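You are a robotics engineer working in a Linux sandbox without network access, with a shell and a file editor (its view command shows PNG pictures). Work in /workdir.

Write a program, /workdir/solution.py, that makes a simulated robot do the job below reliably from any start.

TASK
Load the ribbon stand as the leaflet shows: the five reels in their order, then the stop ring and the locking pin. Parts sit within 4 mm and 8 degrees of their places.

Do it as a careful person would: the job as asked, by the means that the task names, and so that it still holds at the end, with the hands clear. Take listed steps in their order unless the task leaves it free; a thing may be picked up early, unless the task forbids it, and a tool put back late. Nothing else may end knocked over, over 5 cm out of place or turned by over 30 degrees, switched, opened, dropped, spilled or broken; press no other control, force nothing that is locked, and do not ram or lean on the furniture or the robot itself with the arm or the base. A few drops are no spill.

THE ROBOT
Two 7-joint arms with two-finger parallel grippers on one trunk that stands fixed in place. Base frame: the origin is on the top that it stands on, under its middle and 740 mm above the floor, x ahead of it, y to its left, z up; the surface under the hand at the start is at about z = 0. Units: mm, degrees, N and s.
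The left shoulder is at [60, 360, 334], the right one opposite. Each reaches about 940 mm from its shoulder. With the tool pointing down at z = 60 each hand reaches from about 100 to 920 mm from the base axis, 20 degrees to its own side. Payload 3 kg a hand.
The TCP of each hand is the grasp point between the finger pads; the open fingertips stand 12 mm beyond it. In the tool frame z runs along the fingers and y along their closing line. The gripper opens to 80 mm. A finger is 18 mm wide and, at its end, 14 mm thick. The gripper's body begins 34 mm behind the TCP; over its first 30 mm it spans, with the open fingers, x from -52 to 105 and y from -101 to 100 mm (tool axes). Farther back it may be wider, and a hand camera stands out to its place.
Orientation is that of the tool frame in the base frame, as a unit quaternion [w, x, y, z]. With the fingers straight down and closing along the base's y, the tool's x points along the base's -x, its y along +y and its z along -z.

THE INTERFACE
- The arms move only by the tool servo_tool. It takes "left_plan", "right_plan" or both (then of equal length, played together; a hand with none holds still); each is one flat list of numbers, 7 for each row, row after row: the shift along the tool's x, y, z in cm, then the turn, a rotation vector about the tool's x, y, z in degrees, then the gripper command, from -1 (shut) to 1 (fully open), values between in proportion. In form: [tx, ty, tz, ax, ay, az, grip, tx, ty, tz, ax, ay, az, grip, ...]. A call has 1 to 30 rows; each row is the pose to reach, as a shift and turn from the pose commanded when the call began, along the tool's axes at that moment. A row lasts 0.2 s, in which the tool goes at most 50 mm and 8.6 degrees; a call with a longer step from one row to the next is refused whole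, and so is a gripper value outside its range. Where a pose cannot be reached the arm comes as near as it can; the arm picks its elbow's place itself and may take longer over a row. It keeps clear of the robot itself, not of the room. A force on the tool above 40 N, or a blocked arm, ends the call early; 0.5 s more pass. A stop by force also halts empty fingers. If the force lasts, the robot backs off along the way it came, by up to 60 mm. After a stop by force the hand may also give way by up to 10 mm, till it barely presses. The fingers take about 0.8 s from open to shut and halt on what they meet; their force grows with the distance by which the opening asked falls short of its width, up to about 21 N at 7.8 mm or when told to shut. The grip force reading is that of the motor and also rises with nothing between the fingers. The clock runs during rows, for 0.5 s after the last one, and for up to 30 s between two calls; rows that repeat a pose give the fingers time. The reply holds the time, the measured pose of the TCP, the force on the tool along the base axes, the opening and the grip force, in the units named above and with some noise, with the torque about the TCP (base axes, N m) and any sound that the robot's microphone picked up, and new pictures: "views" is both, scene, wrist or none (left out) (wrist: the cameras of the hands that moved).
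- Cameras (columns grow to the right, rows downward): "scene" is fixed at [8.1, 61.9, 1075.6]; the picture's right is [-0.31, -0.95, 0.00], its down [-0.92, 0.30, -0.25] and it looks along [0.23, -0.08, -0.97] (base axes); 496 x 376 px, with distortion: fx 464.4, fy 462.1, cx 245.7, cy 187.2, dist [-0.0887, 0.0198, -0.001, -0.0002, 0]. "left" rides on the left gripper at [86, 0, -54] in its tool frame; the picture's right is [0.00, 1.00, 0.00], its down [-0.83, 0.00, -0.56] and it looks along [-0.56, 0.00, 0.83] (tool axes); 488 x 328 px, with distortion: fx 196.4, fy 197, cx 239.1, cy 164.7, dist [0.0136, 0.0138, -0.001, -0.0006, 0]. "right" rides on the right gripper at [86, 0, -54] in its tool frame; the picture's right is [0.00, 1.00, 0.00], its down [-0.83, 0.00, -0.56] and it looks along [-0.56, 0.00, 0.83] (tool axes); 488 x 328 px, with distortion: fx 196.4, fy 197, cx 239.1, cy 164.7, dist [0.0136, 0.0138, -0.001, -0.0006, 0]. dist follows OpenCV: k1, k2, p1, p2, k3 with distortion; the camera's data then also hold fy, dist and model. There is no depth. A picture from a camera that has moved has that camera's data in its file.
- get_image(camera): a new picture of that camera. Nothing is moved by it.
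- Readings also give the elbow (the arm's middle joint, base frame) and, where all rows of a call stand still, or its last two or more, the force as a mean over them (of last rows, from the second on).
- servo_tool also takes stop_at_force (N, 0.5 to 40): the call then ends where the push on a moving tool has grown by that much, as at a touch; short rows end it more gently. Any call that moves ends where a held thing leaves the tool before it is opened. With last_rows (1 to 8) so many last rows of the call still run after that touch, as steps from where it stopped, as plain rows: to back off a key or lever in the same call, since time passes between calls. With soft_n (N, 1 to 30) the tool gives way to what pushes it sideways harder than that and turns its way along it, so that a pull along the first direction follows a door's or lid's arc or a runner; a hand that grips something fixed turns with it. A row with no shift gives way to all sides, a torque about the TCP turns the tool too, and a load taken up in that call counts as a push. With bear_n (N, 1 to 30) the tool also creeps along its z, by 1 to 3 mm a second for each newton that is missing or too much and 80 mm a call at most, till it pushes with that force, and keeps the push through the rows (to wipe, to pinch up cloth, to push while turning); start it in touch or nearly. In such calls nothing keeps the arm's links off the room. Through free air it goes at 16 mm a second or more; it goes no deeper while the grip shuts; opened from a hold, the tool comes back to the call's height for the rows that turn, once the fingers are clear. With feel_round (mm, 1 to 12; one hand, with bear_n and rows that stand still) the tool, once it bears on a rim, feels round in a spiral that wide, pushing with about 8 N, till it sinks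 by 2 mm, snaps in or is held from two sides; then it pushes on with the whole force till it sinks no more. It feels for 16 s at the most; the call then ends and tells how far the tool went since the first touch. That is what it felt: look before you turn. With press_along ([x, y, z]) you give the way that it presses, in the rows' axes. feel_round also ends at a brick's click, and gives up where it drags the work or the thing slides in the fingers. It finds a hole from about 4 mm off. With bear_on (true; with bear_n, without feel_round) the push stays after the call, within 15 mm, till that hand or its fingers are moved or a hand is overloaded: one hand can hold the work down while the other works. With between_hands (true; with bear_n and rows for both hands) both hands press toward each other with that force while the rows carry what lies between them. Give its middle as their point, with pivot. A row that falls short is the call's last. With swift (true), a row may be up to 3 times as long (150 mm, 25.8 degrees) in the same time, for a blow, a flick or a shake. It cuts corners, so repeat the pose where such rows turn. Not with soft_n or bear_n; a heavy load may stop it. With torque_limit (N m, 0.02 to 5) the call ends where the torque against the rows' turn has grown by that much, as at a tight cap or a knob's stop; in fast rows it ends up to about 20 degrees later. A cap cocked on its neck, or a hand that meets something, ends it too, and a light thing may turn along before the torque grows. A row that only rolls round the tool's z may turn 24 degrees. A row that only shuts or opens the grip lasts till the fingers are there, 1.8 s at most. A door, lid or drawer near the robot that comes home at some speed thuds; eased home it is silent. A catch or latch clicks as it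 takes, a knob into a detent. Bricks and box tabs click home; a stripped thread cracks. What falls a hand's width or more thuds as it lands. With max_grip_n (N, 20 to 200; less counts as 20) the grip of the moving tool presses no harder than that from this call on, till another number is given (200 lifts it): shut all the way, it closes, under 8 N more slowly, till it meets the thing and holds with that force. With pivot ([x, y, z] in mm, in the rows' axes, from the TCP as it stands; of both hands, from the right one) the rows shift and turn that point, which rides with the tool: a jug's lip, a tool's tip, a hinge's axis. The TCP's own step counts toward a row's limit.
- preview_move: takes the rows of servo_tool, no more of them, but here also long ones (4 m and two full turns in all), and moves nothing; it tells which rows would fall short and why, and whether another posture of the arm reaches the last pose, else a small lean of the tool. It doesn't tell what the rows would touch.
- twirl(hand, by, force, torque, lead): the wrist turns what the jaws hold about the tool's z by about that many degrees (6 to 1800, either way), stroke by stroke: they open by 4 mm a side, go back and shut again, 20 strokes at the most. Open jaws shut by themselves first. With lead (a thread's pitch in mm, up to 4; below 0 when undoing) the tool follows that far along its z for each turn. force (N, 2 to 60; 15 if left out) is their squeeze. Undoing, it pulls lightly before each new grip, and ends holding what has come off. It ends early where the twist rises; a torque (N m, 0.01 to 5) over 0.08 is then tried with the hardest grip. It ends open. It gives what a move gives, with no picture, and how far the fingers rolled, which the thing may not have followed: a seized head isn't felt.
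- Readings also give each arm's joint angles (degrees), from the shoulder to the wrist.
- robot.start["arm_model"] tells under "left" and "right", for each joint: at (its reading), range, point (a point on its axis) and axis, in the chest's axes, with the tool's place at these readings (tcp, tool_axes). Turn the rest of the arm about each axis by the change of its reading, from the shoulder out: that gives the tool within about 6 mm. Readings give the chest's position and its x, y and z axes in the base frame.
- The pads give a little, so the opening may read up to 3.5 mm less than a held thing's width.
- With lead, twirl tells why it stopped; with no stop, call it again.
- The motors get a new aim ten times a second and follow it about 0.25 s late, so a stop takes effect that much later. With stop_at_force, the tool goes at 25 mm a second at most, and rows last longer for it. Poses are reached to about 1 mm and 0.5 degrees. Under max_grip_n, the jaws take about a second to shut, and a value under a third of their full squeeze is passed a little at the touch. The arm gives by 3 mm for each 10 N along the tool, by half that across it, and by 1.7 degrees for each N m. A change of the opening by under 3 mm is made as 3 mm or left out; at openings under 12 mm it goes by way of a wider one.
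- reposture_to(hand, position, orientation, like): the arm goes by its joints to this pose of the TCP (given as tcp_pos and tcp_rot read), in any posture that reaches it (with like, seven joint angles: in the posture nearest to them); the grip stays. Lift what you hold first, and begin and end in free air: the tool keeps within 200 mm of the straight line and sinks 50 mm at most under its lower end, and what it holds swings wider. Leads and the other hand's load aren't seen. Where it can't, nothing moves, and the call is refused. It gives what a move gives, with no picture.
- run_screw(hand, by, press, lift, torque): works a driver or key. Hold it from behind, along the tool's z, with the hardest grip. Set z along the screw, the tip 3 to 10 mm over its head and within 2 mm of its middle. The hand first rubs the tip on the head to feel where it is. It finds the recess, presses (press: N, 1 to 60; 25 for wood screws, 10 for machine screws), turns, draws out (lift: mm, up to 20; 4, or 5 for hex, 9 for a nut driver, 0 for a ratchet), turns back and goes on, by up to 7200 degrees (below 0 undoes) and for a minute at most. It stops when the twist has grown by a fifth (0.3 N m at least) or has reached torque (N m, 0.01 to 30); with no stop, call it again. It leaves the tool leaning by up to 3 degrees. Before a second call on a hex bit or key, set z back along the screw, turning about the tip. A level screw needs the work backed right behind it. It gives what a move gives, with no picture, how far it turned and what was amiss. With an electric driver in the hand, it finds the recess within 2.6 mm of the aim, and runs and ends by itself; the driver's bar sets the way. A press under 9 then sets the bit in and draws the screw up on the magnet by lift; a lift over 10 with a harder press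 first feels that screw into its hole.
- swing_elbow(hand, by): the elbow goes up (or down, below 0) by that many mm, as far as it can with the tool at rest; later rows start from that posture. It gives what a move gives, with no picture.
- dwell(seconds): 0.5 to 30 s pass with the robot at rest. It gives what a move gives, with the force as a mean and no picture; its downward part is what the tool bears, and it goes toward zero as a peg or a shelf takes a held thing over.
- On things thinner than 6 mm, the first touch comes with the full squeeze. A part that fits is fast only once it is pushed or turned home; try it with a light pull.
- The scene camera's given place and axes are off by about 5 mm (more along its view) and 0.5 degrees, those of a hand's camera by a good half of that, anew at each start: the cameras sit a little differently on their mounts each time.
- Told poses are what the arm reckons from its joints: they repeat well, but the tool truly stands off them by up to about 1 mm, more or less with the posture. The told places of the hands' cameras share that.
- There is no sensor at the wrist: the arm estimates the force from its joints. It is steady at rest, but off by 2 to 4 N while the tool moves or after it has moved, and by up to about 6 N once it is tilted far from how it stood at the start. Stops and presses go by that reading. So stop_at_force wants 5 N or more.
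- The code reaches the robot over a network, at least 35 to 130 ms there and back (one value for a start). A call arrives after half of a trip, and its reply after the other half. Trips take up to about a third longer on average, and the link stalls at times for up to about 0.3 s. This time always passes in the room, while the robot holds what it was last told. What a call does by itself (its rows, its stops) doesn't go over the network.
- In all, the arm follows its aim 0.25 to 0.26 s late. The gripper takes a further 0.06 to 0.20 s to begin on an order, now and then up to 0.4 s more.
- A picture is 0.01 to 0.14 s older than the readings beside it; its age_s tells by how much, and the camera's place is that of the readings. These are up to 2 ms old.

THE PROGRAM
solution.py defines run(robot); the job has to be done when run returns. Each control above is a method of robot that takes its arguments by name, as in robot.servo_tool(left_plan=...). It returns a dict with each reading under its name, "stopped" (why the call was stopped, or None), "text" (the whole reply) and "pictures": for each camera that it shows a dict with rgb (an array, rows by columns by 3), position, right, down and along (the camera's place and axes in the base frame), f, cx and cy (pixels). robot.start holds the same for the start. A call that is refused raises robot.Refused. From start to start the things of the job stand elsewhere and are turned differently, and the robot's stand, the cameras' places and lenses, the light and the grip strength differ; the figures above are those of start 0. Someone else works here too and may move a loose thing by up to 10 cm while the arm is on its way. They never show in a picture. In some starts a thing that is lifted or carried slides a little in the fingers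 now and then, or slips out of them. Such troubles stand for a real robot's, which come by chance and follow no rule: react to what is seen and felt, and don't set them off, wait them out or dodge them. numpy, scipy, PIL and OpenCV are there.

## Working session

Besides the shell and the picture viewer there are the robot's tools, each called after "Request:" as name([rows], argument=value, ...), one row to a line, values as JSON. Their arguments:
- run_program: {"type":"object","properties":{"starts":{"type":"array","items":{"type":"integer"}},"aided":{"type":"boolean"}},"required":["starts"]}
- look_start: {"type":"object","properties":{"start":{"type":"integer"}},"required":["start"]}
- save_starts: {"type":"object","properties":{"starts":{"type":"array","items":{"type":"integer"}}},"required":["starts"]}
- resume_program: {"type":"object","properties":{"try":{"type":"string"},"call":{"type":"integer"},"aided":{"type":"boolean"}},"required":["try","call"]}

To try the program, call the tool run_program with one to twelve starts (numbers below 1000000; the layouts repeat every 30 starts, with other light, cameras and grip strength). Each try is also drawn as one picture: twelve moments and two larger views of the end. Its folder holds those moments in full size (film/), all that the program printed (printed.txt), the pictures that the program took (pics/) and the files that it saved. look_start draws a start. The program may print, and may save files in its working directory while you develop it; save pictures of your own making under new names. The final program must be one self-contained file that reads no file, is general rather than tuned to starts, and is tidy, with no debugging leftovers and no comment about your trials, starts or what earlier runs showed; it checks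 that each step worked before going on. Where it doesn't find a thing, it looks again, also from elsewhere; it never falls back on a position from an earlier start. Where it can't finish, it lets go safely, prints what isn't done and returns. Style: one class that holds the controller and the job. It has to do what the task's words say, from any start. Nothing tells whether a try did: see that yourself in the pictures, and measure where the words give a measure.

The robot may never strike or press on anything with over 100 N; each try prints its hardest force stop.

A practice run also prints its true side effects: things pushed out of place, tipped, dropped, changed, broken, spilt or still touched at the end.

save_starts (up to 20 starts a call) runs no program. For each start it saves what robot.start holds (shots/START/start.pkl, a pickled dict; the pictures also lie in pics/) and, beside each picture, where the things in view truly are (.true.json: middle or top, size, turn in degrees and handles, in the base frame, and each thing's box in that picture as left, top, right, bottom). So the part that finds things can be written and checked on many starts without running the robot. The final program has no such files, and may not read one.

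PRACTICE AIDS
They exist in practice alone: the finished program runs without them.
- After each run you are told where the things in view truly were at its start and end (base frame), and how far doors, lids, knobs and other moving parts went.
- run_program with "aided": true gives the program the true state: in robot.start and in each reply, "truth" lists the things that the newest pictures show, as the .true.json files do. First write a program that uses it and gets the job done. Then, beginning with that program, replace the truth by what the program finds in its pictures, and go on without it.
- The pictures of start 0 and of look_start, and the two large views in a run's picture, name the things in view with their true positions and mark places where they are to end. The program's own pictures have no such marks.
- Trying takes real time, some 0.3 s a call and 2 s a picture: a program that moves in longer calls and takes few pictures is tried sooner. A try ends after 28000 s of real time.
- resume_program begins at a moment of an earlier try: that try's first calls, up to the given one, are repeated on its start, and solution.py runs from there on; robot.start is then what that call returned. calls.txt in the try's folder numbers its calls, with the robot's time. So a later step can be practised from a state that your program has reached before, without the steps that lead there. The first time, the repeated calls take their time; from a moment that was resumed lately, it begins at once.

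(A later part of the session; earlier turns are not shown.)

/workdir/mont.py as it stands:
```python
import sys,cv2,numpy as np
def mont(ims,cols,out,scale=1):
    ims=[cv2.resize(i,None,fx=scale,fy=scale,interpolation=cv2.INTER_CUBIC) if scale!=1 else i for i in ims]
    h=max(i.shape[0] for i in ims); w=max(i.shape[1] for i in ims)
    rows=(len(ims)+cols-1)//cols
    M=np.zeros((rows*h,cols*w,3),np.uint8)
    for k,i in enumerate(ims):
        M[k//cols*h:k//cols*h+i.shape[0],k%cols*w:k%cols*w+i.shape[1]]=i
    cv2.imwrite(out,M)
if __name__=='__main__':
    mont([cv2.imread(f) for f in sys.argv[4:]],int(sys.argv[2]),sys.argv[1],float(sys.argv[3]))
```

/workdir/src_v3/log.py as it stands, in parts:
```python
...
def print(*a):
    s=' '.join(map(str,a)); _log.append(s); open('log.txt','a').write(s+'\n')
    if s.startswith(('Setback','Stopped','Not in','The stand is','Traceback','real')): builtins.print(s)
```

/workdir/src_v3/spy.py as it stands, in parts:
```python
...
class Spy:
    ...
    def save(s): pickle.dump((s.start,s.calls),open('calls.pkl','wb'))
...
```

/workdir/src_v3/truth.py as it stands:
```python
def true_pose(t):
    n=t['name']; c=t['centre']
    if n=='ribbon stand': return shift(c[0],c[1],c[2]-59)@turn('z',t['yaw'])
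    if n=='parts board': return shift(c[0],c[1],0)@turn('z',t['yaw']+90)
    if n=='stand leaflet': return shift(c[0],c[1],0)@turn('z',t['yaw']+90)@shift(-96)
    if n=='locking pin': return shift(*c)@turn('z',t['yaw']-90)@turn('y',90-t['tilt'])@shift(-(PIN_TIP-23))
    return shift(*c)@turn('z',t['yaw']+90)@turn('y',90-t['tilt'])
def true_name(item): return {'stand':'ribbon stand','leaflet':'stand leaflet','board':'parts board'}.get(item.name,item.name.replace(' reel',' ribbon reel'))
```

View /workdir/runs/070_start260/film.png

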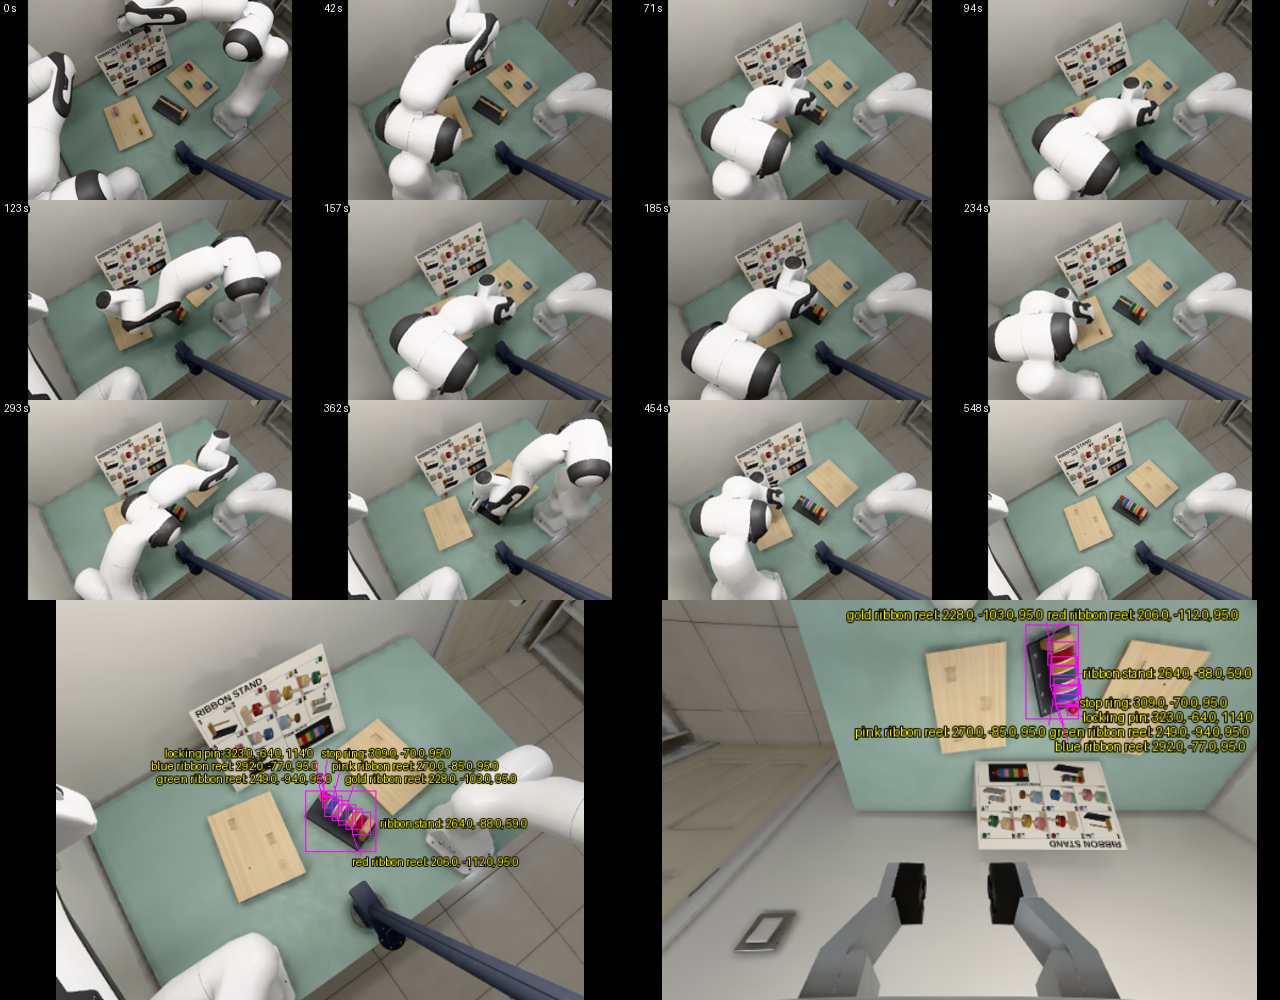

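```bash
cd /workdir && cat > /tmp/meas3.py <<'E'
import sys,numpy as np
NOM=np.array([-62,-39,-16,7,30,49,64.2])
def rep(D):
    for s,(st,ps) in D.items():
        a=np.radians(st[2]); u=np.array([np.cos(a),np.sin(a)]); v=np.array([-u[1],u[0]])
        al=np.array([(np.array(p[:2])-st[:2])@u for p in ps]); la=np.array([(np.array(p[:2])-st[:2])@v for p in ps])
        an=[((p[2]-st[2])%180-90) for p in ps[:6]]
        print(s,'off',np.round(al-NOM,1),'worst %.1f'%np.hypot(al-NOM,la).max(),'max yaw',max(map(abs,an)))
E
cat > /tmp/m70.py <<'E'
import sys; sys.path.insert(0,'/tmp')
from meas3 import rep
rep({
260:([264,-88,22],[[206,-112,112],[228,-103,-68],[249,-94,112],[270,-85,112],[292,-77,112],[309,-70,-68],[323,-64]]),
261:([342,-34,42],[[296,-76,132],[313,-60,-48],[330,-45,132],[347,-29,-48],[364,-14,-48],[379,-1,-48],[390,9]]),
262:([249,-21,-10],[[188,-11,80],[210,-15,-100],[233,-19,-99],[256,-22,-100],[278,-26,80],[297,-30,-100],[312,-33]]),
263:([320,-82,16],[[261,-99,106],[283,-93,-74],[305,-86,-74],[327,-80,-74],[349,-73,106],[367,-68,-74],[381,-64]]),
264:([291,-87,-166],[[351,-71,-76],[329,-77,-76],[306,-82,-76],[284,-88,-76],[261,-94,-76],[242,-99,-77],[229,-103]]),
265:([299,-79,-110],[[320,-21,-19],[312,-42,-20],[304,-64,-20],[296,-85,-20],[288,-107,-18],[282,-125,-20],[277,-139]]),
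266:([285,-70,7],[[224,-77,-83],[247,-74,-83],[269,-72,97],[292,-69,-83],[315,-66,97],[334,-64,-83],[349,-63]]),
267:([196,-127,139],[[243,-167,49],[226,-152,-131],[209,-137,-131],[191,-122,-131],[174,-107,49],[159,-95,-131],[148,-85]]),
268:([327,-155,-177],[[389,-152,-87],[366,-153,-87],[343,-154,-87],[320,-155,-87],[297,-156,93],[278,-157,-87],[264,-158]]),
269:([243,-61,161],[[302,-81,-109],[280,-73,-109],[258,-66,-109],[236,-58,-109],[215,-51,-109],[197,-45,-109],[183,-40]]),
})
E
python3 /tmp/m70.py; grep -n -i -E "stop|force" runs/070_start260/calls.txt | head -5; head -5 runs/070_start260/calls.txt; wc -l runs/070_start260/calls.txt; cat lg.sh; cat src/log.py src/spy.py src/resume.py src/drops.py src/flat.py
```

```text
260 off [-0.8  0.  -0.2 -0.3  0.1 -0.5 -0.5] worst 0.9 max yaw 0
261 off [-0.3  0.1 -0.3  0.1 -0.3  0.6  0.2] worst 0.6 max yaw 0
262 off [ 0.2 -0.4 -0.1  0.1 -0.6 -0.2 -0.1] worst 1.0 max yaw 1
263 off [ 0.6  0.4  0.5  0.3  0.4  0.  -0.6] worst 0.8 max yaw 0
264 off [-0.1 -0.3  0.2  0.   0.8  1.4 -0.2] worst 1.5 max yaw 1
265 off [ 0.3 -0.2  0.2 -0.3  0.1  0.  -0.3] worst 0.8 max yaw 2
266 off [ 0.6  0.8 -0.1  0.1  0.3  0.4  0.2] worst 1.0 max yaw 0
267 off [ 0.3 -0.  -0.4  0.1 -0.3 -0.1 -0.4] worst 1.0 max yaw 0
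268 off [-0.1 -0.1 -0.  -0.   0.   0.  -1.1] worst 1.2 max yaw 0
269 off [-0.3  0.1  0.2  0.6 -0.3 -0.3 -0.6] worst 0.8 max yaw 0
1 1.0 s servo_tool
2 2.2 s servo_tool
3 4.2 s reposture_to
4 5.8 s reposture_to
5 8.2 s reposture_to
306 runs/070_start260/calls.txt
#!/bin/bash
# lg.sh run start from_regex
awk -v pat="$3" 'f||$0~pat{f=1;print}' runs/$(printf %03d $1)_start$2/log.txt | grep -v "furn \(leaflet\|board\)" | sed 's/area [0-9]* \[[^]]*\]//; s/share //; s/ratio //; s/  */ /g' | cut -c1-170


np.set_printoptions(suppress=True,linewidth=200,precision=1)
def logged(L,robot):
    def wrap(name,after=None,before=None):
        f=getattr(L,name)
        def g(*a,**k):
            if before: before(*a,**k)
            r=f(*a,**k)
            if after: after(r,*a,**k)
            return r
        setattr(L,name,g)
    def fingered(r,o):
        t=robot.truth.get('locking pin')
        if L.rightings: print('   [%d] fingers %.1f -> %.1f force %s'%(len(robot.calls),o,L.width(),np.array(L.reading[L.hand+'_ft_force'])))
    wrap('set_fingers',fingered)
    def located(P,item,views,play,seeds=None):
        kind={id(LOOSE):'loose',id(FURNITURE):'furn',id(HELD):'held',id(SLIDING):'rod',id(LEANING):'rod'}[id(play)]+('*' if seeds is None else '')
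        if kind.endswith('*') and P is not None and not robot.truth: return
        sh,ra,ar,fits=getattr(L,'last',(0,0,0,0)); msg='   [%d] %s %s n%d share %.2f ratio %.2f area %d %s'%(len(robot.calls),kind,item.name,len(views),sh,ra,ar,[float(f) for f in fits] if fits else '')
        if P is None: msg+=' REJECTED'
        elif seeds is not None and kind!='rod': msg+=' d%s'%step_between(seeds[0],P)
        elif kind=='rod': msg+=' seat%s'%step_between(L.seat(item),P)
        t=robot.truth.get(true_name(item))
        if P is not None and t and item.name not in('board','leaflet'):
            c=(P@shift(PIN_TIP-23))[:3,3] if item is L.pin else (P@shift(z=59))[:3,3] if item is L.stand else P[:3,3]
            msg+=' ERR%s'%(c-t['centre'])+(' yaw %.1f'%((heading(P)-t['yaw']+180)%360-180) if item is L.stand else ' tilt %.1f/%d'%(np.degrees(np.arccos(np.clip(-P[2,0],-1,1))),t['tilt']))
        print(msg)
    wrap('locate',located)
    def felt(r,goal,touch=None,stride=5.):
        if touch and (r or stride<5):
            print('   [%d] glide %s left %s force %s'%(len(robot.calls),'STOP' if r else 'ok',(goal-L.tool())[:3,3],np.array(L.reading[L.hand+'_ft_force'])))
    wrap('glide',felt)
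    def head(name):
        def f(*a):
            msg='[%d] t%.0f %s'%(len(robot.calls),L.reading['time'],name)
            for x in a:
                if hasattr(x,'name'): msg+=' '+x.name
                elif hasattr(x,'cost'):
                    msg+=' %s cost %.1f'%(x.hand,x.cost)
                    if hasattr(x,'opening'): msg+=' key %s open %.0f tool z %s'%(np.array(x.grip.key),x.opening,x.grip.tool[:3,2]*10)
            print(msg)
        return f
    for n in 'drag survey pick hang insert_pin push_home right_pin set_down release clear_away'.split(): wrap(n,before=head(n))
    def snap():
        import copy
        d={k:v for k,v in vars(L).items() if not callable(v) and k not in('robot','overview','viewpoints','reading','troubles')}
        d=copy.deepcopy(d); d['overview']=L.overview; d['reading']={k:v for k,v in L.reading.items() if k!='pictures'}; STATES[len(robot.calls)+BASE]=d
    wrap('advance',before=snap)
    return L
STATES={}; BASE=0
def save_states():
    for d in STATES.values():
        for v in d['overview']: v.maps=None; v.image=v.image.astype(np.float16)
    pickle.dump(STATES,open('states.pkl','wb'))
def final(robot):
    robot.get_image(camera='scene'); t=robot.truth.get('locking pin')
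    if t: print('real tilt of pin',t['tilt'])
def body(robot):
    L=logged(Loader(robot),robot)
    try: L.run(); final(robot)
    finally: save_states(); pickle.dump([(it.name,it.pose) for it in [L.leaflet]+L.boards+[L.stand]+L.parts],open('world.pkl','wb'))
run=spied(body)
import builtins
_log=[]
def print(*a):
    s=' '.join(map(str,a)); _log.append(s); open('log.txt','a').write(s+'\n')
    if s.startswith(('Setback','Stopped','Not in','The stand is','Traceback','real')): builtins.print(s)


import pickle, time, traceback
class Spy:
    def __init__(s,robot):
        s.r=robot; s.start=robot.start; s.Refused=robot.Refused; s.calls=[]; s.truth={}; s.boards=[]; s.note(robot.start)
    def note(s,rep):
        for t in rep.get('truth') or []:
            if t['name']=='parts board':
                s.boards=[b for b in s.boards if norm(np.subtract(b['centre'],t['centre']))>120]+[t]
            else: s.truth[t['name']]=t
    def __getattr__(s,name):
        f=getattr(s.r,name)
        def g(**kw):
            try: rep=f(**kw)
            except s.Refused as e:
                s.calls.append((name,kw,str(e))); print('REFUSED',name,e); raise
            s.calls.append((name,kw,rep)); s.note(rep)
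            if rep.get("stopped") and "as much as was asked" not in rep["stopped"]: print('  [%d] stopped:'%len(s.calls),rep['stopped'][:200])
            elif 'out of reach' in rep.get('text',''): print('  [%d] text:'%len(s.calls),[l for l in rep['text'].splitlines() if 'out of reach' in l])
            return rep
        return g
    def save(s): pickle.dump((s.start,s.calls),open('calls.pkl','wb'))
def spied(body):
    def run(robot):
        spy=Spy(robot); t=time.time(); c=time.process_time()
        try: body(spy)
        except Exception: print(traceback.format_exc())
        spy.save(); print('real %.0f cpu %.0f calls %d pics %d'%(time.time()-t,time.process_time()-c,len(spy.calls),sum(c[0]=='get_image' for c in spy.calls)))
    return run


def resumed(robot):
    global BASE
    import os
    rows=[l.split() for l in open('/workdir/resume.txt') if l.strip()]
    path,call,*rest=min(rows,key=lambda r:abs(float(open(r[0]+'/calls.txt').readlines()[int(r[1])-1].split()[1])-robot.start['time'])); BASE=int(call)
    L=Loader.__new__(Loader); vars(L).update(pickle.load(open(path+'/states.pkl','rb'))[BASE]); L.robot=robot; L.viewpoints=itertools.cycle(VIEWPOINTS[1:]+VIEWPOINTS[:1])
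    for v in L.overview: v.image=v.image.astype(np.float32); v.maps=likeness(v.image)
    L.rightings=0; L.park_both=lambda: None; L.troubles=(RuntimeError,ValueError,robot.Refused)
    if rest: L.setbacks=int(rest[0])
    L=logged(L,robot)
    try: L.run(); final(robot)
    finally: save_states()
run=spied(resumed)


def drops(robot):
    L=logged(Loader(robot),robot); rng=np.random.default_rng(int(abs(robot.start['left_tcp_pos'][0]*10)+abs(robot.start['pictures']['left']['f']*100))+DROPSEED)
    try:
        L.park_both(); L.survey(); L.park_both=lambda: None
        k=rng.integers(5); keep=[L.parts[k],L.parts[5],L.pin]; rest=[p for p in L.parts if not any(p is q for q in keep)]
        L.parts=keep+rest
        quota={keep[0].name:1,'stop ring':1,'locking pin':2}; S=Record(n=None); cmd=L.command
        def command(control,**kw):
            r=cmd(control,**kw)
            if not L.load: S.n=None
            elif quota[L.load.part.name]:
                if S.n is None: S.n=rng.integers(3,7)
                S.n-=1
                if S.n<=0:
                    quota[L.load.part.name]-=1; h=L.hand; g=(L.load.width+16)/40-1
                    print('Setback FORCED drop of',L.load.part.name,'at',L.tool()[:3,3],'t%.0f'%L.reading['time'])
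                    robot.servo_tool(**{h+'_plan':[0,0,0,0,0,0,g]*2}); robot.servo_tool(**{h+'_plan':[0,0,0,0,0,0,-1]*2})
                    cmd(robot.dwell,seconds=0.5)
            return r
        L.command=command
        for _ in range(120):
            if all(p.home for p in keep): break
            try: L.advance()
            except L.troubles as e:
                L.setbacks+=1; print('Setback:',e,'t%.0f'%L.reading['time'])
                if L.setbacks>8: break
        print('Setback END',[p.home for p in keep],'t%.0f'%L.reading['time']); robot.get_image(camera='scene')
    finally: save_states()
DROPSEED=0
run=spied(drops)


def flat(robot):
    L=logged(Loader(robot),robot)
    try:
        L.park_both(); L.survey(); ring=L.parts.pop(5); L.parts.insert(0,ring)
        while not L.load:
            try: L.advance()
            except RuntimeError as e: print('Setback (before)',e)
        held=L.load.frame; best=None
        for spot in L.free_spots(ring,np.eye(4))[4:]:
            for tilt in (30,-30):
                tool=shift(z=6)@spot@turn('y',tilt)@inv(held)
                t=L.make_room(ring,tool,36)[1]
                if t is not None and abs((t-tool)[2,3])<4:
                    c,j=L.posture_for(L.hand,[raised(t,HOVER),t])
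                    if c<4: best=(t,j); break
            if best: break
        L.travel(L.hand,best[1]); L.move(best[0],8); L.release(); L.stale=True
        print('Setback FAKE: ring laid flat at',best[0][:2,3],'t',L.reading['time'])
        for _ in range(25):
            if ring.on_rod: break
            try: L.advance()
            except L.troubles as e:
                L.setbacks+=1; print('Setback:',e)
                if L.setbacks>5: break
        print('Setback END on rod:',ring.on_rod,'t',L.reading['time'])
    finally: save_states()
run=spied(flat)
```

```bash
cd /workdir && cut -c1-220 runs/070_start260/calls.txt | sed -n 1,306p | awk '{print}' | tail -130
```

```text
177 305.9 s servo_tool
178 307.2 s servo_tool
179 308.7 s servo_tool
180 309.9 s servo_tool
181 310.9 s servo_tool
182 311.8 s servo_tool
183 313.1 s reposture_to
184 314.5 s servo_tool
185 314.5 s get_image
186 318.3 s servo_tool
187 320.3 s servo_tool
188 322.5 s servo_tool
189 323.3 s servo_tool
190 324.4 s servo_tool
191 325.3 s reposture_to
192 326.3 s servo_tool
193 326.4 s get_image
194 328.9 s reposture_to
195 330.8 s reposture_to
196 333.3 s reposture_to
197 335.3 s reposture_to
198 337.4 s servo_tool
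199 337.5 s get_image
200 342.5 s servo_tool
201 342.6 s get_image
202 345.6 s servo_tool
203 345.7 s get_image
204 346.9 s servo_tool
205 348.1 s servo_tool
206 349.4 s servo_tool
207 350.6 s servo_tool
208 351.8 s servo_tool
209 353.4 s reposture_to
210 353.5 s get_image
211 357.5 s servo_tool
212 357.6 s get_image
213 359.1 s servo_tool
214 361.7 s servo_tool
215 362.8 s servo_tool
216 364.3 s servo_tool
217 365.5 s servo_tool
218 366.4 s servo_tool
219 367.4 s servo_tool
220 372.7 s reposture_to
221 373.9 s servo_tool
222 373.9 s get_image
223 377.8 s servo_tool
224 379.3 s servo_tool
225 381.5 s servo_tool
226 382.2 s servo_tool
227 383.4 s servo_tool
228 384.5 s reposture_to
229 385.5 s servo_tool
230 385.5 s get_image
231 392.3 s reposture_to
232 395.0 s reposture_to
233 396.9 s reposture_to
234 398.7 s reposture_to
235 399.9 s servo_tool
236 400.0 s get_image
237 406.4 s servo_tool
238 406.5 s get_image
239 409.9 s servo_tool
240 410.8 s servo_tool
241 412.4 s servo_tool
242 419.2 s reposture_to
243 420.1 s servo_tool
244 420.2 s get_image
245 426.4 s servo_tool
246 426.5 s get_image
247 430.0 s servo_tool
248 431.2 s servo_tool
249 432.8 s servo_tool
250 443.5 s reposture_to
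251 444.7 s servo_tool
252 444.7 s get_image
253 451.0 s servo_tool
254 451.1 s get_image
255 454.1 s servo_tool
256 454.2 s get_image
257 455.4 s servo_tool
258 456.6 s servo_tool
259 457.9 s servo_tool
260 459.3 s servo_tool
261 460.6 s servo_tool
262 465.1 s reposture_to
263 470.9 s servo_tool
264 476.1 s servo_tool
265 477.5 s servo_tool
266 478.7 s servo_tool
267 479.7 s servo_tool
268 481.5 s servo_tool
269 486.6 s reposture_to
270 489.0 s reposture_to
271 490.8 s reposture_to
272 492.7 s reposture_to
273 494.6 s reposture_to
274 495.9 s servo_tool
275 496.0 s get_image
276 502.6 s servo_tool
277 502.7 s get_image
278 506.1 s servo_tool
279 506.2 s get_image
280 507.6 s servo_tool
281 508.9 s servo_tool
282 510.3 s servo_tool
283 511.6 s servo_tool
284 513.4 s servo_tool
285 515.5 s reposture_to
286 517.2 s reposture_to
287 518.7 s reposture_to
288 518.8 s get_image
289 521.3 s servo_tool
290 521.3 s get_image
291 522.8 s servo_tool
292 522.9 s get_image
293 524.2 s servo_tool
294 528.9 s servo_tool
295 530.3 s servo_tool
296 531.5 s servo_tool
297 532.5 s servo_tool
298 533.4 s servo_tool
299 536.5 s reposture_to
300 539.2 s reposture_to
301 541.0 s reposture_to
302 542.8 s reposture_to
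303 543.9 s servo_tool
304 544.0 s get_image
305 546.2 s reposture_to
306 548.0 s reposture_to
```

```bash
cd /workdir && ls runs/070_start260/pics | tail -40 | tr '\n' ' '; cat offl.py; cat devlib.py | head -60; cat z3.py
```

```text
235_right.json 235_right.png 237_right.json 237_right.png 244_right.json 244_right.png 246_right.json 246_right.png 257_right.json 257_right.png 266_right.json 266_right.png 272_left.json 272_left.png 275_left.json 275_left.png 281_left.json 281_left.png 283_left.json 283_left.png 290_left.json 290_left.png 292_left.json 292_left.png 295_left.json 295_left.png 315_right.json 315_right.png 317_right.json 317_right.png 320_right.json 320_right.png 329_right.json 329_right.png 331_right.json 331_right.png 333_right.json 333_right.png 346_left.json 346_left.png from devlib import *
np.set_printoptions(suppress=True,linewidth=200,precision=1)
def pic_of(run,name):
    d=json.load(open(f'{run}/pics/{name}.json')); d['rgb']=cv2.imread(f'{run}/pics/{name}.png')[:,:,::-1].copy(); return d
def setup(run,s):
    st=pickle.load(open(f'/workdir/shots/{s}/start.pkl','rb'))
    L=Loader(Record(start=st,Refused=KeyError)); L.reading=dict(st)
    for h in HANDS: L.reading[h+'_joint angles']=PARKED
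    names=sorted(os.path.basename(f)[:-4] for f in glob.glob(run+'/pics/*.png') if not os.path.basename(f).startswith('000'))
    V=[]
    for h in ('right','left'):
        cam=L.cameras[h]; P=[pic_of(run,n) for n in names[:4] if n.endswith(h)]
        calibrate(cam,[make_view(p,cam,80.) for p in P],80.); V+=[make_view(p,cam,80.) for p in P]
    L.take_stock(V)
    return L,names
def vw(L,run,n,op=80.): return make_view(pic_of(run,n),L.cameras[n.split('_')[1]],op)
def home(L,k):
    for part in L.parts[:k]:
        L.stand=joined(L.stand,part,inv(L.stand.pose)@L.seat(part)); part.home,part.on_rod,part.pose=True,False,None
def ps(P): return 'None' if P is None else '%s axis %s'%(P[:3,3],np.round(P[:3,0]*100))
import pickle,json,time,sys,glob,os
def source(files='a_space b_shapes c_vision d_arm e_job f_job g_job'.split()):
    import os
    return ''.join(open(f'/workdir/'+os.environ.get('SRC','src')+f'/{f}.py').read() for f in files)
exec(compile(source(),'/workdir/built.py','exec')); open('/workdir/built.py','w').write(source())
from mont import mont
exec(open('/workdir/src/truth.py').read())
def view_of(pic,tool=np.eye(4),opening=80,mount=np.eye(4)):
    told=inv(tool)@told_eye(pic); v=make_view(pic,Record(told=told,place=told@mount,gains=np.ones(3,np.float32)),opening); v.rgb=pic['rgb']; return v
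def grid_rays(v,sc=2):
    H,W=v.image.shape[:2]; uv=np.stack(np.meshgrid((np.arange(W*sc)+.5)/sc-.5,(np.arange(H*sc)+.5)/sc-.5),-1)
    K=np.array([[v.focal[0],0,v.centre[0]],[0,v.focal[1],v.centre[1]],[0,0,1]])
    p=cv2.undistortPoints(uv.reshape(-1,1,2),K,np.array(v.dist)).reshape(uv.shape)
    return np.dstack([p,np.ones(p.shape[:2])])@v.eye[:3,:3].T
def big(v,sc=2): return cv2.resize(v.rgb[:,:,::-1],None,fx=sc,fy=sc,interpolation=cv2.INTER_CUBIC)
def overlay(v,solids,sc=2,im=None,col=(255,0,255)):
    im=big(v,sc) if im is None else im; R=grid_rays(v,sc)
    for s in solids:
        m=np.isfinite(first_hit([s],v.eye[:3,3],R)).astype(np.uint8); im[(m-cv2.erode(m,np.ones((3,3))))>0]=col
    return im
def run_dir(d,s=None): return sorted(glob.glob('/workdir/runs/%s_start%s'%('*' if d is None else '%03d'%d,'*' if s is None else s)))[0]
def calls_of(d,s=None): return pickle.load(open(run_dir(d,s)+'/calls.pkl','rb'))
def load_run(d,s=None,mounts=None):
    st,C=calls_of(d,s); last=st; V=[]
    for i,(n,k,r) in enumerate(C):
        if isinstance(r,str): continue
        if n=='get_image':
            h=k['camera']
            if h=='scene': continue
            w,x,y,z=last[h+'_tcp_rot']; T=shift(*last[h+'_tcp_pos']); T[:3,:3]=Rotation.from_quat([x,y,z,w]).as_matrix()
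            v=view_of(r['pictures'][h],T,last[h+'_gripper_width'],nudge((mounts or {}).get(h,np.zeros(6)))); v.hand=h; v.call=i+1; v.width=last[h+'_gripper_width']; v.pic=r['pictures'][h]
            v.truth={t['name']:t for t in r.get('truth') or []}; v.boards=[t for t in r.get('truth') or [] if t['name']=='parts board']; V.append(v)
        elif 'time' in r: last=r
    return V
def show(v,item,pose,others=[],sc=4,half=60,im=None):
    pts,uv,n,ln,col=outline(item,pose,v,others); im=big(v,sc) if im is None else im
    for p in uv: cv2.circle(im,tuple(np.round(((p+.5)*sc-.5)*16).astype(int)),16,(255,0,255),-1,cv2.LINE_AA,4)
    if not half: return im
    c=np.clip(uv.mean(0) if len(uv) else v.centre,half,np.array(v.image.shape[1::-1])-half).astype(int)
    return im[(c[1]-half)*sc:(c[1]+half)*sc,(c[0]-half)*sc:(c[0]+half)*sc]

def tool_of(r,h):
    w,x,y,z=r[h+'_tcp_rot']; T=shift(*r[h+'_tcp_pos']); T[:3,:3]=Rotation.from_quat([x,y,z,w]).as_matrix(); return T
def cal_run(d,s=None):
    """views of a run, calibrated as the program does"""
    st,C=calls_of(d,s); V=load_run(d,s); cams={}
    for h in HANDS:
        told=inv(tool_of(st,h))@told_eye(st['pictures'][h]); cam=cams[h]=Record(told=told,place=told,gains=np.ones(3,np.float32))
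        f=f'/workdir/v/cam_{run_dir(d,s).split("start")[-1]}_{h}.pkl'
        if os.path.exists(f): cams[h]=pickle.load(open(f,'rb')); continue
        cam.share=calibrate(cam,[make_view(v.pic,cam,v.width) for v in V[:4] if v.hand==h],80.); pickle.dump(cam,open(f,'wb'))
    for v in V: vars(v).update(vars(make_view(v.pic,cams[v.hand],v.width)))
    return V,cams,st
PAL=np.array([(0,0,255),(0,215,255),(0,140,0),(200,120,255),(255,60,0),(0,60,130),(0,255,150),(0,130,255),(150,200,235),(40,40,40),(255,255,255),(0,0,0),(170,200,150)],np.float32)
def classes(v):
    m=v.maps.copy(); m[WHITE]=0; m[BRASS]*=.45; return (PAL[m.argmax(0)]*m.max(0)[...,None]+(1-m.max(0)[...,None])*np.array([128,0,128])).astype(np.uint8)
def world(s,upto=0):
    st,C=calls_of(None,s); L=Loader(Record(start=st,Refused=KeyError)); L.reading=dict(st)
    for h in HANDS: L.reading[h+'_joint angles']=PARKED
    P,L.bounds=pickle.load(open(f'/workdir/v/world{s}.pkl','rb'))
from offl import *
run='runs/064_start257'; L,names=setup(run,257); print('first',ps(L.pin.pose)); home(L,6); pin=L.pin
print([ps(b.pose) for b in L.boards], ps(L.stand.pose), ps(L.leaflet.pose))
d={k:v for k,v in vars(L).items() if k not in('robot','viewpoints','troubles','overview')}
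pickle.dump(d,open('v/L257.pkl','wb'))
ims=[]
for grp in (['392_right'],['396_right','398_right'],['408_right','410_right'],['417_right'],['420_right','422_right'],['428_right'],['432_right','434_right'],['443_left'],['449_right','452_right'],['461_left','463_left'],['472_right'],['479_left','481_left'],['491_right']):
    V=[]
    for n in grp:
        V.append(vw(L,run,n,36))
        try: L.track(pin,V); m='ok'
        except RuntimeError as e: m=str(e)
        print(' ',n,ps(pin.pose),m,L.last[3], 'cam',V[-1].eye[:3,3])
        v=V[-1]; v.rgb=v.picture['rgb']; ims.append(show(v,pin,pin.pose,sc=4,half=40))
    print()
mont(ims,5,'v/c257.png')
```

```bash
cd /workdir && python3 - <<'E'
from PIL import Image
fs=['272_left','275_left','281_left','283_left','290_left','292_left','295_left','315_right','317_right']
im=Image.new('RGB',(488*3,328*3))
for k,f in enumerate(fs): im.paste(Image.open(f'runs/070_start260/pics/{f}.png'),(488*(k%3),328*(k//3)))
im.save('v/c260.png')
E
```

```text
(no output)
```

View /workdir/v/c260.png

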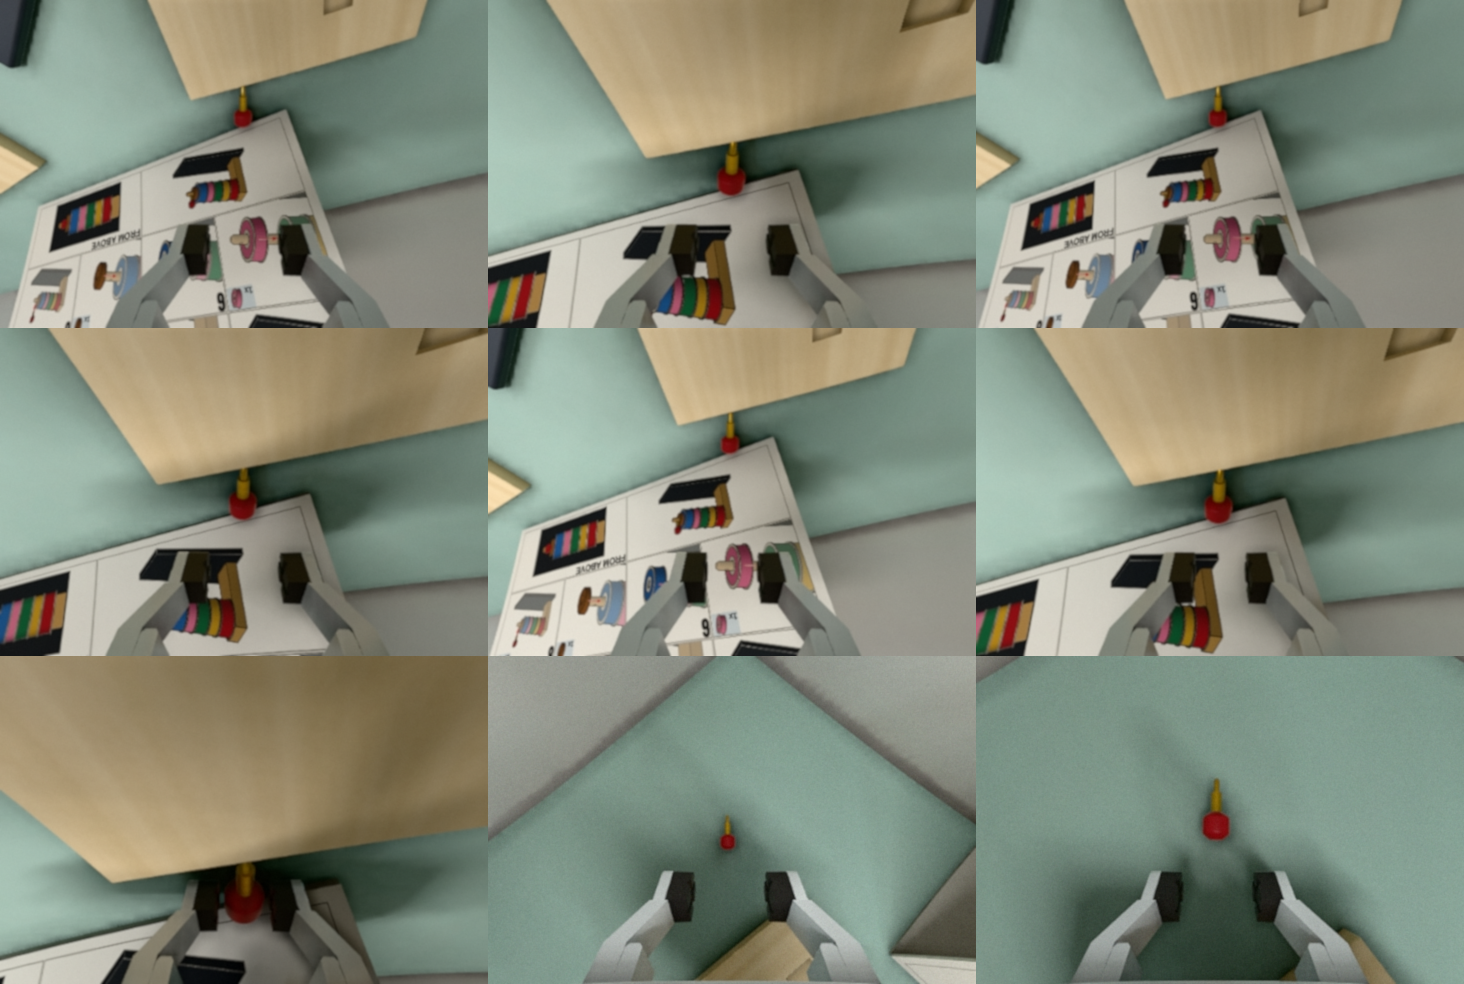

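Request:
save_starts(starts=[260,262,268])

```text
shots/260: start.pkl, pics/000_scene.true.json, pics/000_right.true.json, pics/000_left.true.json
shots/262: start.pkl, pics/000_scene.true.json, pics/000_right.true.json, pics/000_left.true.json
shots/268: start.pkl, pics/000_scene.true.json, pics/000_right.true.json, pics/000_left.true.json
```

Request:
run_program(starts=[270,271,272,273,274,275,276,277,278,279])

```text
start 270: the program ran to its end; ended at 491 s after 281 calls; force stops 0; side effects: none; picture: runs/072_start270/film.png
truly, at the start (base frame, mm): ribbon stand middle [373.0, -65.0, 59.0], turned 35.0 degrees; red ribbon reel middle [445.0, -362.0, 39.0], turned -180.0 degrees; gold ribbon reel middle [335.0, 110.0, 39.0], turned 180.0 degrees; green ribbon reel middle [359.0, -273.0, 39.0], turned -180.0 degrees; pink ribbon reel middle [425.0, 200.0, 39.0], turned 180.0 degrees; blue ribbon reel middle [275.0, -364.0, 39.0], turned -180.0 degrees; stop ring middle [250.0, 110.0, 30.0], turned -180.0 degrees; locking pin middle [447.0, 275.0, 10.0], turned -90.0 degrees; stand leaflet middle [615.0, -80.0, 133.0], turned -90.0 degrees; parts board middle [340.0, 160.0, 8.0], turned -90.0 degrees; parts board middle [359.0, -318.0, 8.0], turned -90.0 degrees
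truly, at the end (base frame, mm): ribbon stand middle [374.0, -64.0, 59.0], turned 36.0 degrees; red ribbon reel middle [323.0, -100.0, 95.0], turned -54.0 degrees; gold ribbon reel middle [342.0, -87.0, 95.0], turned -54.0 degrees; green ribbon reel middle [361.0, -73.0, 95.0], turned 126.0 degrees; pink ribbon reel middle [379.0, -60.0, 95.0], turned 126.0 degrees; blue ribbon reel middle [398.0, -47.0, 95.0], turned 128.0 degrees; stop ring middle [413.0, -36.0, 95.0], turned -54.0 degrees; locking pin middle [426.0, -27.0, 114.0], turned -82.0 degrees
The stand is loaded.

start 271: the program ran to its end; ended at 438 s after 254 calls; force stops 0; side effects: none; picture: runs/072_start271/film.png
truly, at the start (base frame, mm): ribbon stand middle [280.0, -90.0, 59.0], turned -41.0 degrees; red ribbon reel middle [438.0, -375.0, 39.0], turned -176.0 degrees; gold ribbon reel middle [315.0, 107.0, 39.0], turned -170.0 degrees; green ribbon reel middle [347.0, -292.0, 39.0], turned -176.0 degrees; pink ribbon reel middle [388.0, 211.0, 39.0], turned -170.0 degrees; blue ribbon reel middle [268.0, -387.0, 39.0], turned -176.0 degrees; stop ring middle [231.0, 93.0, 30.0], turned -170.0 degrees; locking pin middle [474.0, 230.0, 10.0], turned 4.0 degrees; stand leaflet middle [615.0, -80.0, 133.0], turned -90.0 degrees; parts board middle [350.0, -336.0, 8.0], turned -86.0 degrees
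truly, at the end (base frame, mm): ribbon stand middle [280.0, -90.0, 59.0], turned -41.0 degrees; red ribbon reel middle [233.0, -49.0, 95.0], turned -131.0 degrees; gold ribbon reel middle [251.0, -64.0, 95.0], turned 49.0 degrees; green ribbon reel middle [268.0, -79.0, 95.0], turned 49.0 degrees; pink ribbon reel middle [285.0, -94.0, 95.0], turned 49.0 degrees; blue ribbon reel middle [303.0, -110.0, 95.0], turned 49.0 degrees; stop ring middle [317.0, -122.0, 95.0], turned -132.0 degrees; locking pin middle [328.0, -132.0, 114.0], turned -2.0 degrees
Setback: the blue reel has slid in the fingers.
The stand is loaded.

start 272: the program ran to its end; ended at 504 s after 304 calls; force stops 0; side effects: none; picture: runs/072_start272/film.png
truly, at the start (base frame, mm): ribbon stand middle [332.0, -67.0, 59.0], turned 28.0 degrees; red ribbon reel middle [435.0, -343.0, 39.0], turned -177.0 degrees; gold ribbon reel middle [302.0, 112.0, 39.0], turned 174.0 degrees; green ribbon reel middle [345.0, -258.0, 39.0], turned -177.0 degrees; pink ribbon reel middle [402.0, 191.0, 39.0], turned 174.0 degrees; blue ribbon reel middle [265.0, -352.0, 39.0], turned -177.0 degrees; stop ring middle [218.0, 121.0, 30.0], turned 174.0 degrees; locking pin middle [258.0, 207.0, 28.0], turned -96.0 degrees; stand leaflet middle [609.0, -78.0, 133.0], turned -89.0 degrees; parts board middle [348.0, -303.0, 8.0], turned -87.0 degrees; parts board middle [313.0, 161.0, 8.0], turned -96.0 degrees
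truly, at the end (base frame, mm): ribbon stand middle [332.0, -67.0, 59.0], turned 28.0 degrees; red ribbon reel middle [277.0, -96.0, 95.0], turned 118.0 degrees; gold ribbon reel middle [298.0, -85.0, 95.0], turned -62.0 degrees; green ribbon reel middle [318.0, -74.0, 95.0], turned 118.0 degrees; pink ribbon reel middle [338.0, -63.0, 95.0], turned -62.0 degrees; blue ribbon reel middle [358.0, -52.0, 95.0], turned 118.0 degrees; stop ring middle [375.0, -43.0, 95.0], turned -62.0 degrees; locking pin middle [388.0, -36.0, 114.0], turned -66.0 degrees
Setback: the gold reel slipped out of the fingers.
Setback: the green reel has slid in the fingers.
The stand is loaded.

start 273: the program ran to its end; ended at 632 s after 346 calls; force stops 0; side effects: none; picture: runs/072_start273/film.png
truly, at the start (base frame, mm): ribbon stand middle [323.0, -116.0, 59.0], turned -155.0 degrees; red ribbon reel middle [388.0, -410.0, 39.0], turned 180.0 degrees; gold ribbon reel middle [275.0, 55.0, 39.0], turned 177.0 degrees; green ribbon reel middle [303.0, -320.0, 39.0], turned 180.0 degrees; pink ribbon reel middle [369.0, 140.0, 39.0], turned 177.0 degrees; blue ribbon reel middle [218.0, -410.0, 39.0], turned 180.0 degrees; stop ring middle [190.0, 60.0, 30.0], turned 177.0 degrees; locking pin middle [285.0, 278.0, 10.0], turned -61.0 degrees; stand leaflet middle [559.0, -96.0, 133.0], turned -91.0 degrees; parts board middle [303.0, -365.0, 8.0], turned -90.0 degrees; parts board middle [282.0, 105.0, 8.0], turned -93.0 degrees
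truly, at the end (base frame, mm): ribbon stand middle [323.0, -116.0, 59.0], turned -155.0 degrees; red ribbon reel middle [379.0, -90.0, 95.0], turned -65.0 degrees; gold ribbon reel middle [359.0, -99.0, 95.0], turned -65.0 degrees; green ribbon reel middle [338.0, -109.0, 95.0], turned -65.0 degrees; pink ribbon reel middle [317.0, -119.0, 95.0], turned -65.0 degrees; blue ribbon reel middle [296.0, -129.0, 95.0], turned -65.0 degrees; stop ring middle [279.0, -137.0, 95.0], turned 110.0 degrees; locking pin middle [265.0, -144.0, 114.0], turned -55.0 degrees
The stand is loaded.

start 274: the program ran to its end; ended at 487 s after 284 calls; force stops 0; side effects: none; picture: runs/072_start274/film.png
truly, at the start (base frame, mm): ribbon stand middle [280.0, -95.0, 59.0], turned 156.0 degrees; red ribbon reel middle [427.0, -373.0, 39.0], turned 177.0 degrees; gold ribbon reel middle [323.0, 97.0, 39.0], turned -175.0 degrees; green ribbon reel middle [346.0, -279.0, 39.0], turned 177.0 degrees; pink ribbon reel middle [405.0, 194.0, 39.0], turned -175.0 degrees; blue ribbon reel middle [257.0, -365.0, 39.0], turned 177.0 degrees; stop ring middle [239.0, 90.0, 30.0], turned -175.0 degrees; locking pin middle [466.0, 238.0, 10.0], turned 171.0 degrees; stand leaflet middle [615.0, -80.0, 133.0], turned -90.0 degrees; parts board middle [324.0, 147.0, 8.0], turned -85.0 degrees
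truly, at the end (base frame, mm): ribbon stand middle [280.0, -95.0, 59.0], turned 156.0 degrees; red ribbon reel middle [337.0, -120.0, 95.0], turned 66.0 degrees; gold ribbon reel middle [316.0, -111.0, 95.0], turned -114.0 degrees; green ribbon reel middle [295.0, -101.0, 95.0], turned -114.0 degrees; pink ribbon reel middle [274.0, -92.0, 95.0], turned -114.0 degrees; blue ribbon reel middle [253.0, -83.0, 95.0], turned -114.0 degrees; stop ring middle [235.0, -75.0, 95.0], turned -114.0 degrees; locking pin middle [222.0, -69.0, 114.0], turned -145.0 degrees
Setback: the stop ring did not go onto the rod.
The stand is loaded.

start 275: the program ran to its end; ended at 444 s after 275 calls; force stops 0; side effects: none; picture: runs/072_start275/film.png
truly, at the start (base frame, mm): ribbon stand middle [323.0, -86.0, 59.0], turned 158.0 degrees; red ribbon reel middle [428.0, -372.0, 39.0], turned -173.0 degrees; gold ribbon reel middle [324.0, 113.0, 39.0], turned -165.0 degrees; green ribbon reel middle [332.0, -294.0, 39.0], turned -173.0 degrees; pink ribbon reel middle [388.0, 223.0, 39.0], turned -165.0 degrees; blue ribbon reel middle [259.0, -394.0, 39.0], turned -173.0 degrees; stop ring middle [242.0, 91.0, 30.0], turned -165.0 degrees; locking pin middle [425.0, -33.0, 10.0], turned -160.0 degrees; stand leaflet middle [615.0, -80.0, 133.0], turned -90.0 degrees; parts board middle [316.0, 162.0, 8.0], turned -75.0 degrees
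truly, at the end (base frame, mm): ribbon stand middle [323.0, -87.0, 59.0], turned 159.0 degrees; red ribbon reel middle [381.0, -109.0, 95.0], turned 69.0 degrees; gold ribbon reel middle [359.0, -101.0, 95.0], turned -111.0 degrees; green ribbon reel middle [338.0, -93.0, 95.0], turned -110.0 degrees; pink ribbon reel middle [316.0, -84.0, 95.0], turned -111.0 degrees; blue ribbon reel middle [295.0, -76.0, 95.0], turned -111.0 degrees; stop ring middle [277.0, -69.0, 95.0], turned -111.0 degrees; locking pin middle [263.0, -64.0, 114.0], turned -146.0 degrees
Setback: the gold reel did not go onto the rod.
The stand is loaded.

start 276: the program ran to its end; ended at 667 s after 368 calls; force stops 0; side effects: none; picture: runs/072_start276/film.png
truly, at the start (base frame, mm): ribbon stand middle [313.0, -93.0, 59.0], turned 167.0 degrees; red ribbon reel middle [434.0, -380.0, 39.0], turned -176.0 degrees; gold ribbon reel middle [297.0, 120.0, 39.0], turned -180.0 degrees; green ribbon reel middle [343.0, -296.0, 39.0], turned -176.0 degrees; pink ribbon reel middle [387.0, 210.0, 39.0], turned -180.0 degrees; blue ribbon reel middle [265.0, -392.0, 39.0], turned -176.0 degrees; stop ring middle [212.0, 119.0, 30.0], turned -180.0 degrees; locking pin middle [370.0, 38.0, 10.0], turned -94.0 degrees; stand leaflet middle [615.0, -94.0, 133.0], turned -90.0 degrees; parts board middle [302.0, 170.0, 8.0], turned -90.0 degrees; parts board middle [346.0, -341.0, 8.0], turned -86.0 degrees
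truly, at the end (base frame, mm): ribbon stand middle [313.0, -92.0, 59.0], turned 167.0 degrees; red ribbon reel middle [373.0, -106.0, 95.0], turned 77.0 degrees; gold ribbon reel middle [351.0, -101.0, 95.0], turned -103.0 degrees; green ribbon reel middle [328.0, -96.0, 95.0], turned -103.0 degrees; pink ribbon reel middle [306.0, -90.0, 95.0], turned -103.0 degrees; blue ribbon reel middle [284.0, -85.0, 95.0], turned -103.0 degrees; stop ring middle [265.0, -81.0, 95.0], turned -103.0 degrees; locking pin middle [250.0, -77.0, 114.0], turned -133.0 degrees
Setback: the green reel slipped out of the fingers.
Setback: the green reel has slid in the fingers.
Setback: the pink reel has slid in the fingers.
Setback: the blue reel did not go onto the rod.
The stand is loaded.

start 277: the program ran to its end; ended at 790 s after 420 calls; force stops 0; side effects: none; picture: runs/072_start277/film.png
truly, at the start (base frame, mm): ribbon stand middle [367.0, -135.0, 59.0], turned -98.0 degrees; red ribbon reel middle [389.0, -439.0, 39.0], turned 178.0 degrees; gold ribbon reel middle [285.0, 60.0, 39.0], turned 180.0 degrees; green ribbon reel middle [308.0, -346.0, 39.0], turned 178.0 degrees; pink ribbon reel middle [375.0, 150.0, 39.0], turned 180.0 degrees; blue ribbon reel middle [219.0, -432.0, 39.0], turned 178.0 degrees; stop ring middle [200.0, 60.0, 30.0], turned -180.0 degrees; locking pin middle [277.0, 227.0, 10.0], turned -96.0 degrees; stand leaflet middle [565.0, -130.0, 133.0], turned -90.0 degrees; parts board middle [306.0, -391.0, 8.0], turned -92.0 degrees; parts board middle [290.0, 110.0, 8.0], turned -90.0 degrees
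truly, at the end (base frame, mm): ribbon stand middle [367.0, -135.0, 59.0], turned -98.0 degrees; red ribbon reel middle [375.0, -74.0, 95.0], turned -8.0 degrees; gold ribbon reel middle [372.0, -97.0, 95.0], turned -8.0 degrees; green ribbon reel middle [369.0, -120.0, 95.0], turned -8.0 degrees; pink ribbon reel middle [366.0, -142.0, 95.0], turned -8.0 degrees; blue ribbon reel middle [363.0, -165.0, 95.0], turned 172.0 degrees; stop ring middle [360.0, -184.0, 95.0], turned -8.0 degrees; locking pin middle [358.0, -199.0, 114.0], turned -15.0 degrees
Setback: the red reel has slid in the fingers.
Setback: the pink reel slipped out of the fingers.
Setback: there is no room for the fingers round the blue reel.
Setback: the blue reel slipped out of the fingers.
Setback: the blue reel has moved.
Setback: there is no room for the fingers round the locking pin.
The stand is loaded.

start 278: the program ran to its end; ended at 494 s after 282 calls; force stops 0; side effects: none; picture: runs/072_start278/film.png
truly, at the start (base frame, mm): ribbon stand middle [301.0, -107.0, 59.0], turned 158.0 degrees; red ribbon reel middle [434.0, -370.0, 39.0], turned -174.0 degrees; gold ribbon reel middle [330.0, 125.0, 39.0], turned -173.0 degrees; green ribbon reel middle [339.0, -290.0, 39.0], turned -174.0 degrees; pink ribbon reel middle [408.0, 225.0, 39.0], turned -173.0 degrees; blue ribbon reel middle [265.0, -389.0, 39.0], turned -174.0 degrees; stop ring middle [246.0, 114.0, 30.0], turned -173.0 degrees; locking pin middle [317.0, -27.0, 10.0], turned 89.0 degrees; stand leaflet middle [609.0, -74.0, 133.0], turned -91.0 degrees; parts board middle [329.0, 175.0, 8.0], turned -83.0 degrees
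truly, at the end (base frame, mm): ribbon stand middle [301.0, -106.0, 59.0], turned 158.0 degrees; red ribbon reel middle [359.0, -130.0, 95.0], turned 68.0 degrees; gold ribbon reel middle [338.0, -121.0, 95.0], turned -112.0 degrees; green ribbon reel middle [316.0, -112.0, 95.0], turned -112.0 degrees; pink ribbon reel middle [295.0, -104.0, 95.0], turned -113.0 degrees; blue ribbon reel middle [274.0, -95.0, 95.0], turned -112.0 degrees; stop ring middle [256.0, -88.0, 95.0], turned -112.0 degrees; locking pin middle [242.0, -81.0, 114.0], turned 43.0 degrees
The stand is loaded.

start 279: the program ran to its end; ended at 523 s after 295 calls; force stops 0; side effects: none; picture: runs/072_start279/film.png
truly, at the start (base frame, mm): ribbon stand middle [274.0, -94.0, 59.0], turned -3.0 degrees; red ribbon reel middle [430.0, -426.0, 39.0], turned 174.0 degrees; gold ribbon reel middle [315.0, 42.0, 39.0], turned -177.0 degrees; green ribbon reel middle [354.0, -328.0, 39.0], turned 174.0 degrees; pink ribbon reel middle [401.0, 136.0, 39.0], turned -177.0 degrees; blue ribbon reel middle [261.0, -410.0, 39.0], turned 174.0 degrees; stop ring middle [230.0, 38.0, 30.0], turned -177.0 degrees; locking pin middle [349.0, 260.0, 10.0], turned -146.0 degrees; stand leaflet middle [615.0, -130.0, 133.0], turned -90.0 degrees; parts board middle [318.0, 92.0, 8.0], turned -87.0 degrees; parts board middle [350.0, -373.0, 8.0], turned -95.0 degrees
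truly, at the end (base frame, mm): ribbon stand middle [274.0, -95.0, 59.0], turned -3.0 degrees; red ribbon reel middle [213.0, -91.0, 95.0], turned 87.0 degrees; gold ribbon reel middle [236.0, -92.0, 95.0], turned 86.0 degrees; green ribbon reel middle [259.0, -94.0, 95.0], turned 87.0 degrees; pink ribbon reel middle [282.0, -95.0, 95.0], turned -93.0 degrees; blue ribbon reel middle [304.0, -96.0, 95.0], turned -93.0 degrees; stop ring middle [323.0, -97.0, 95.0], turned 87.0 degrees; locking pin middle [339.0, -98.0, 114.0], turned 179.0 degrees
The stand is loaded.
```

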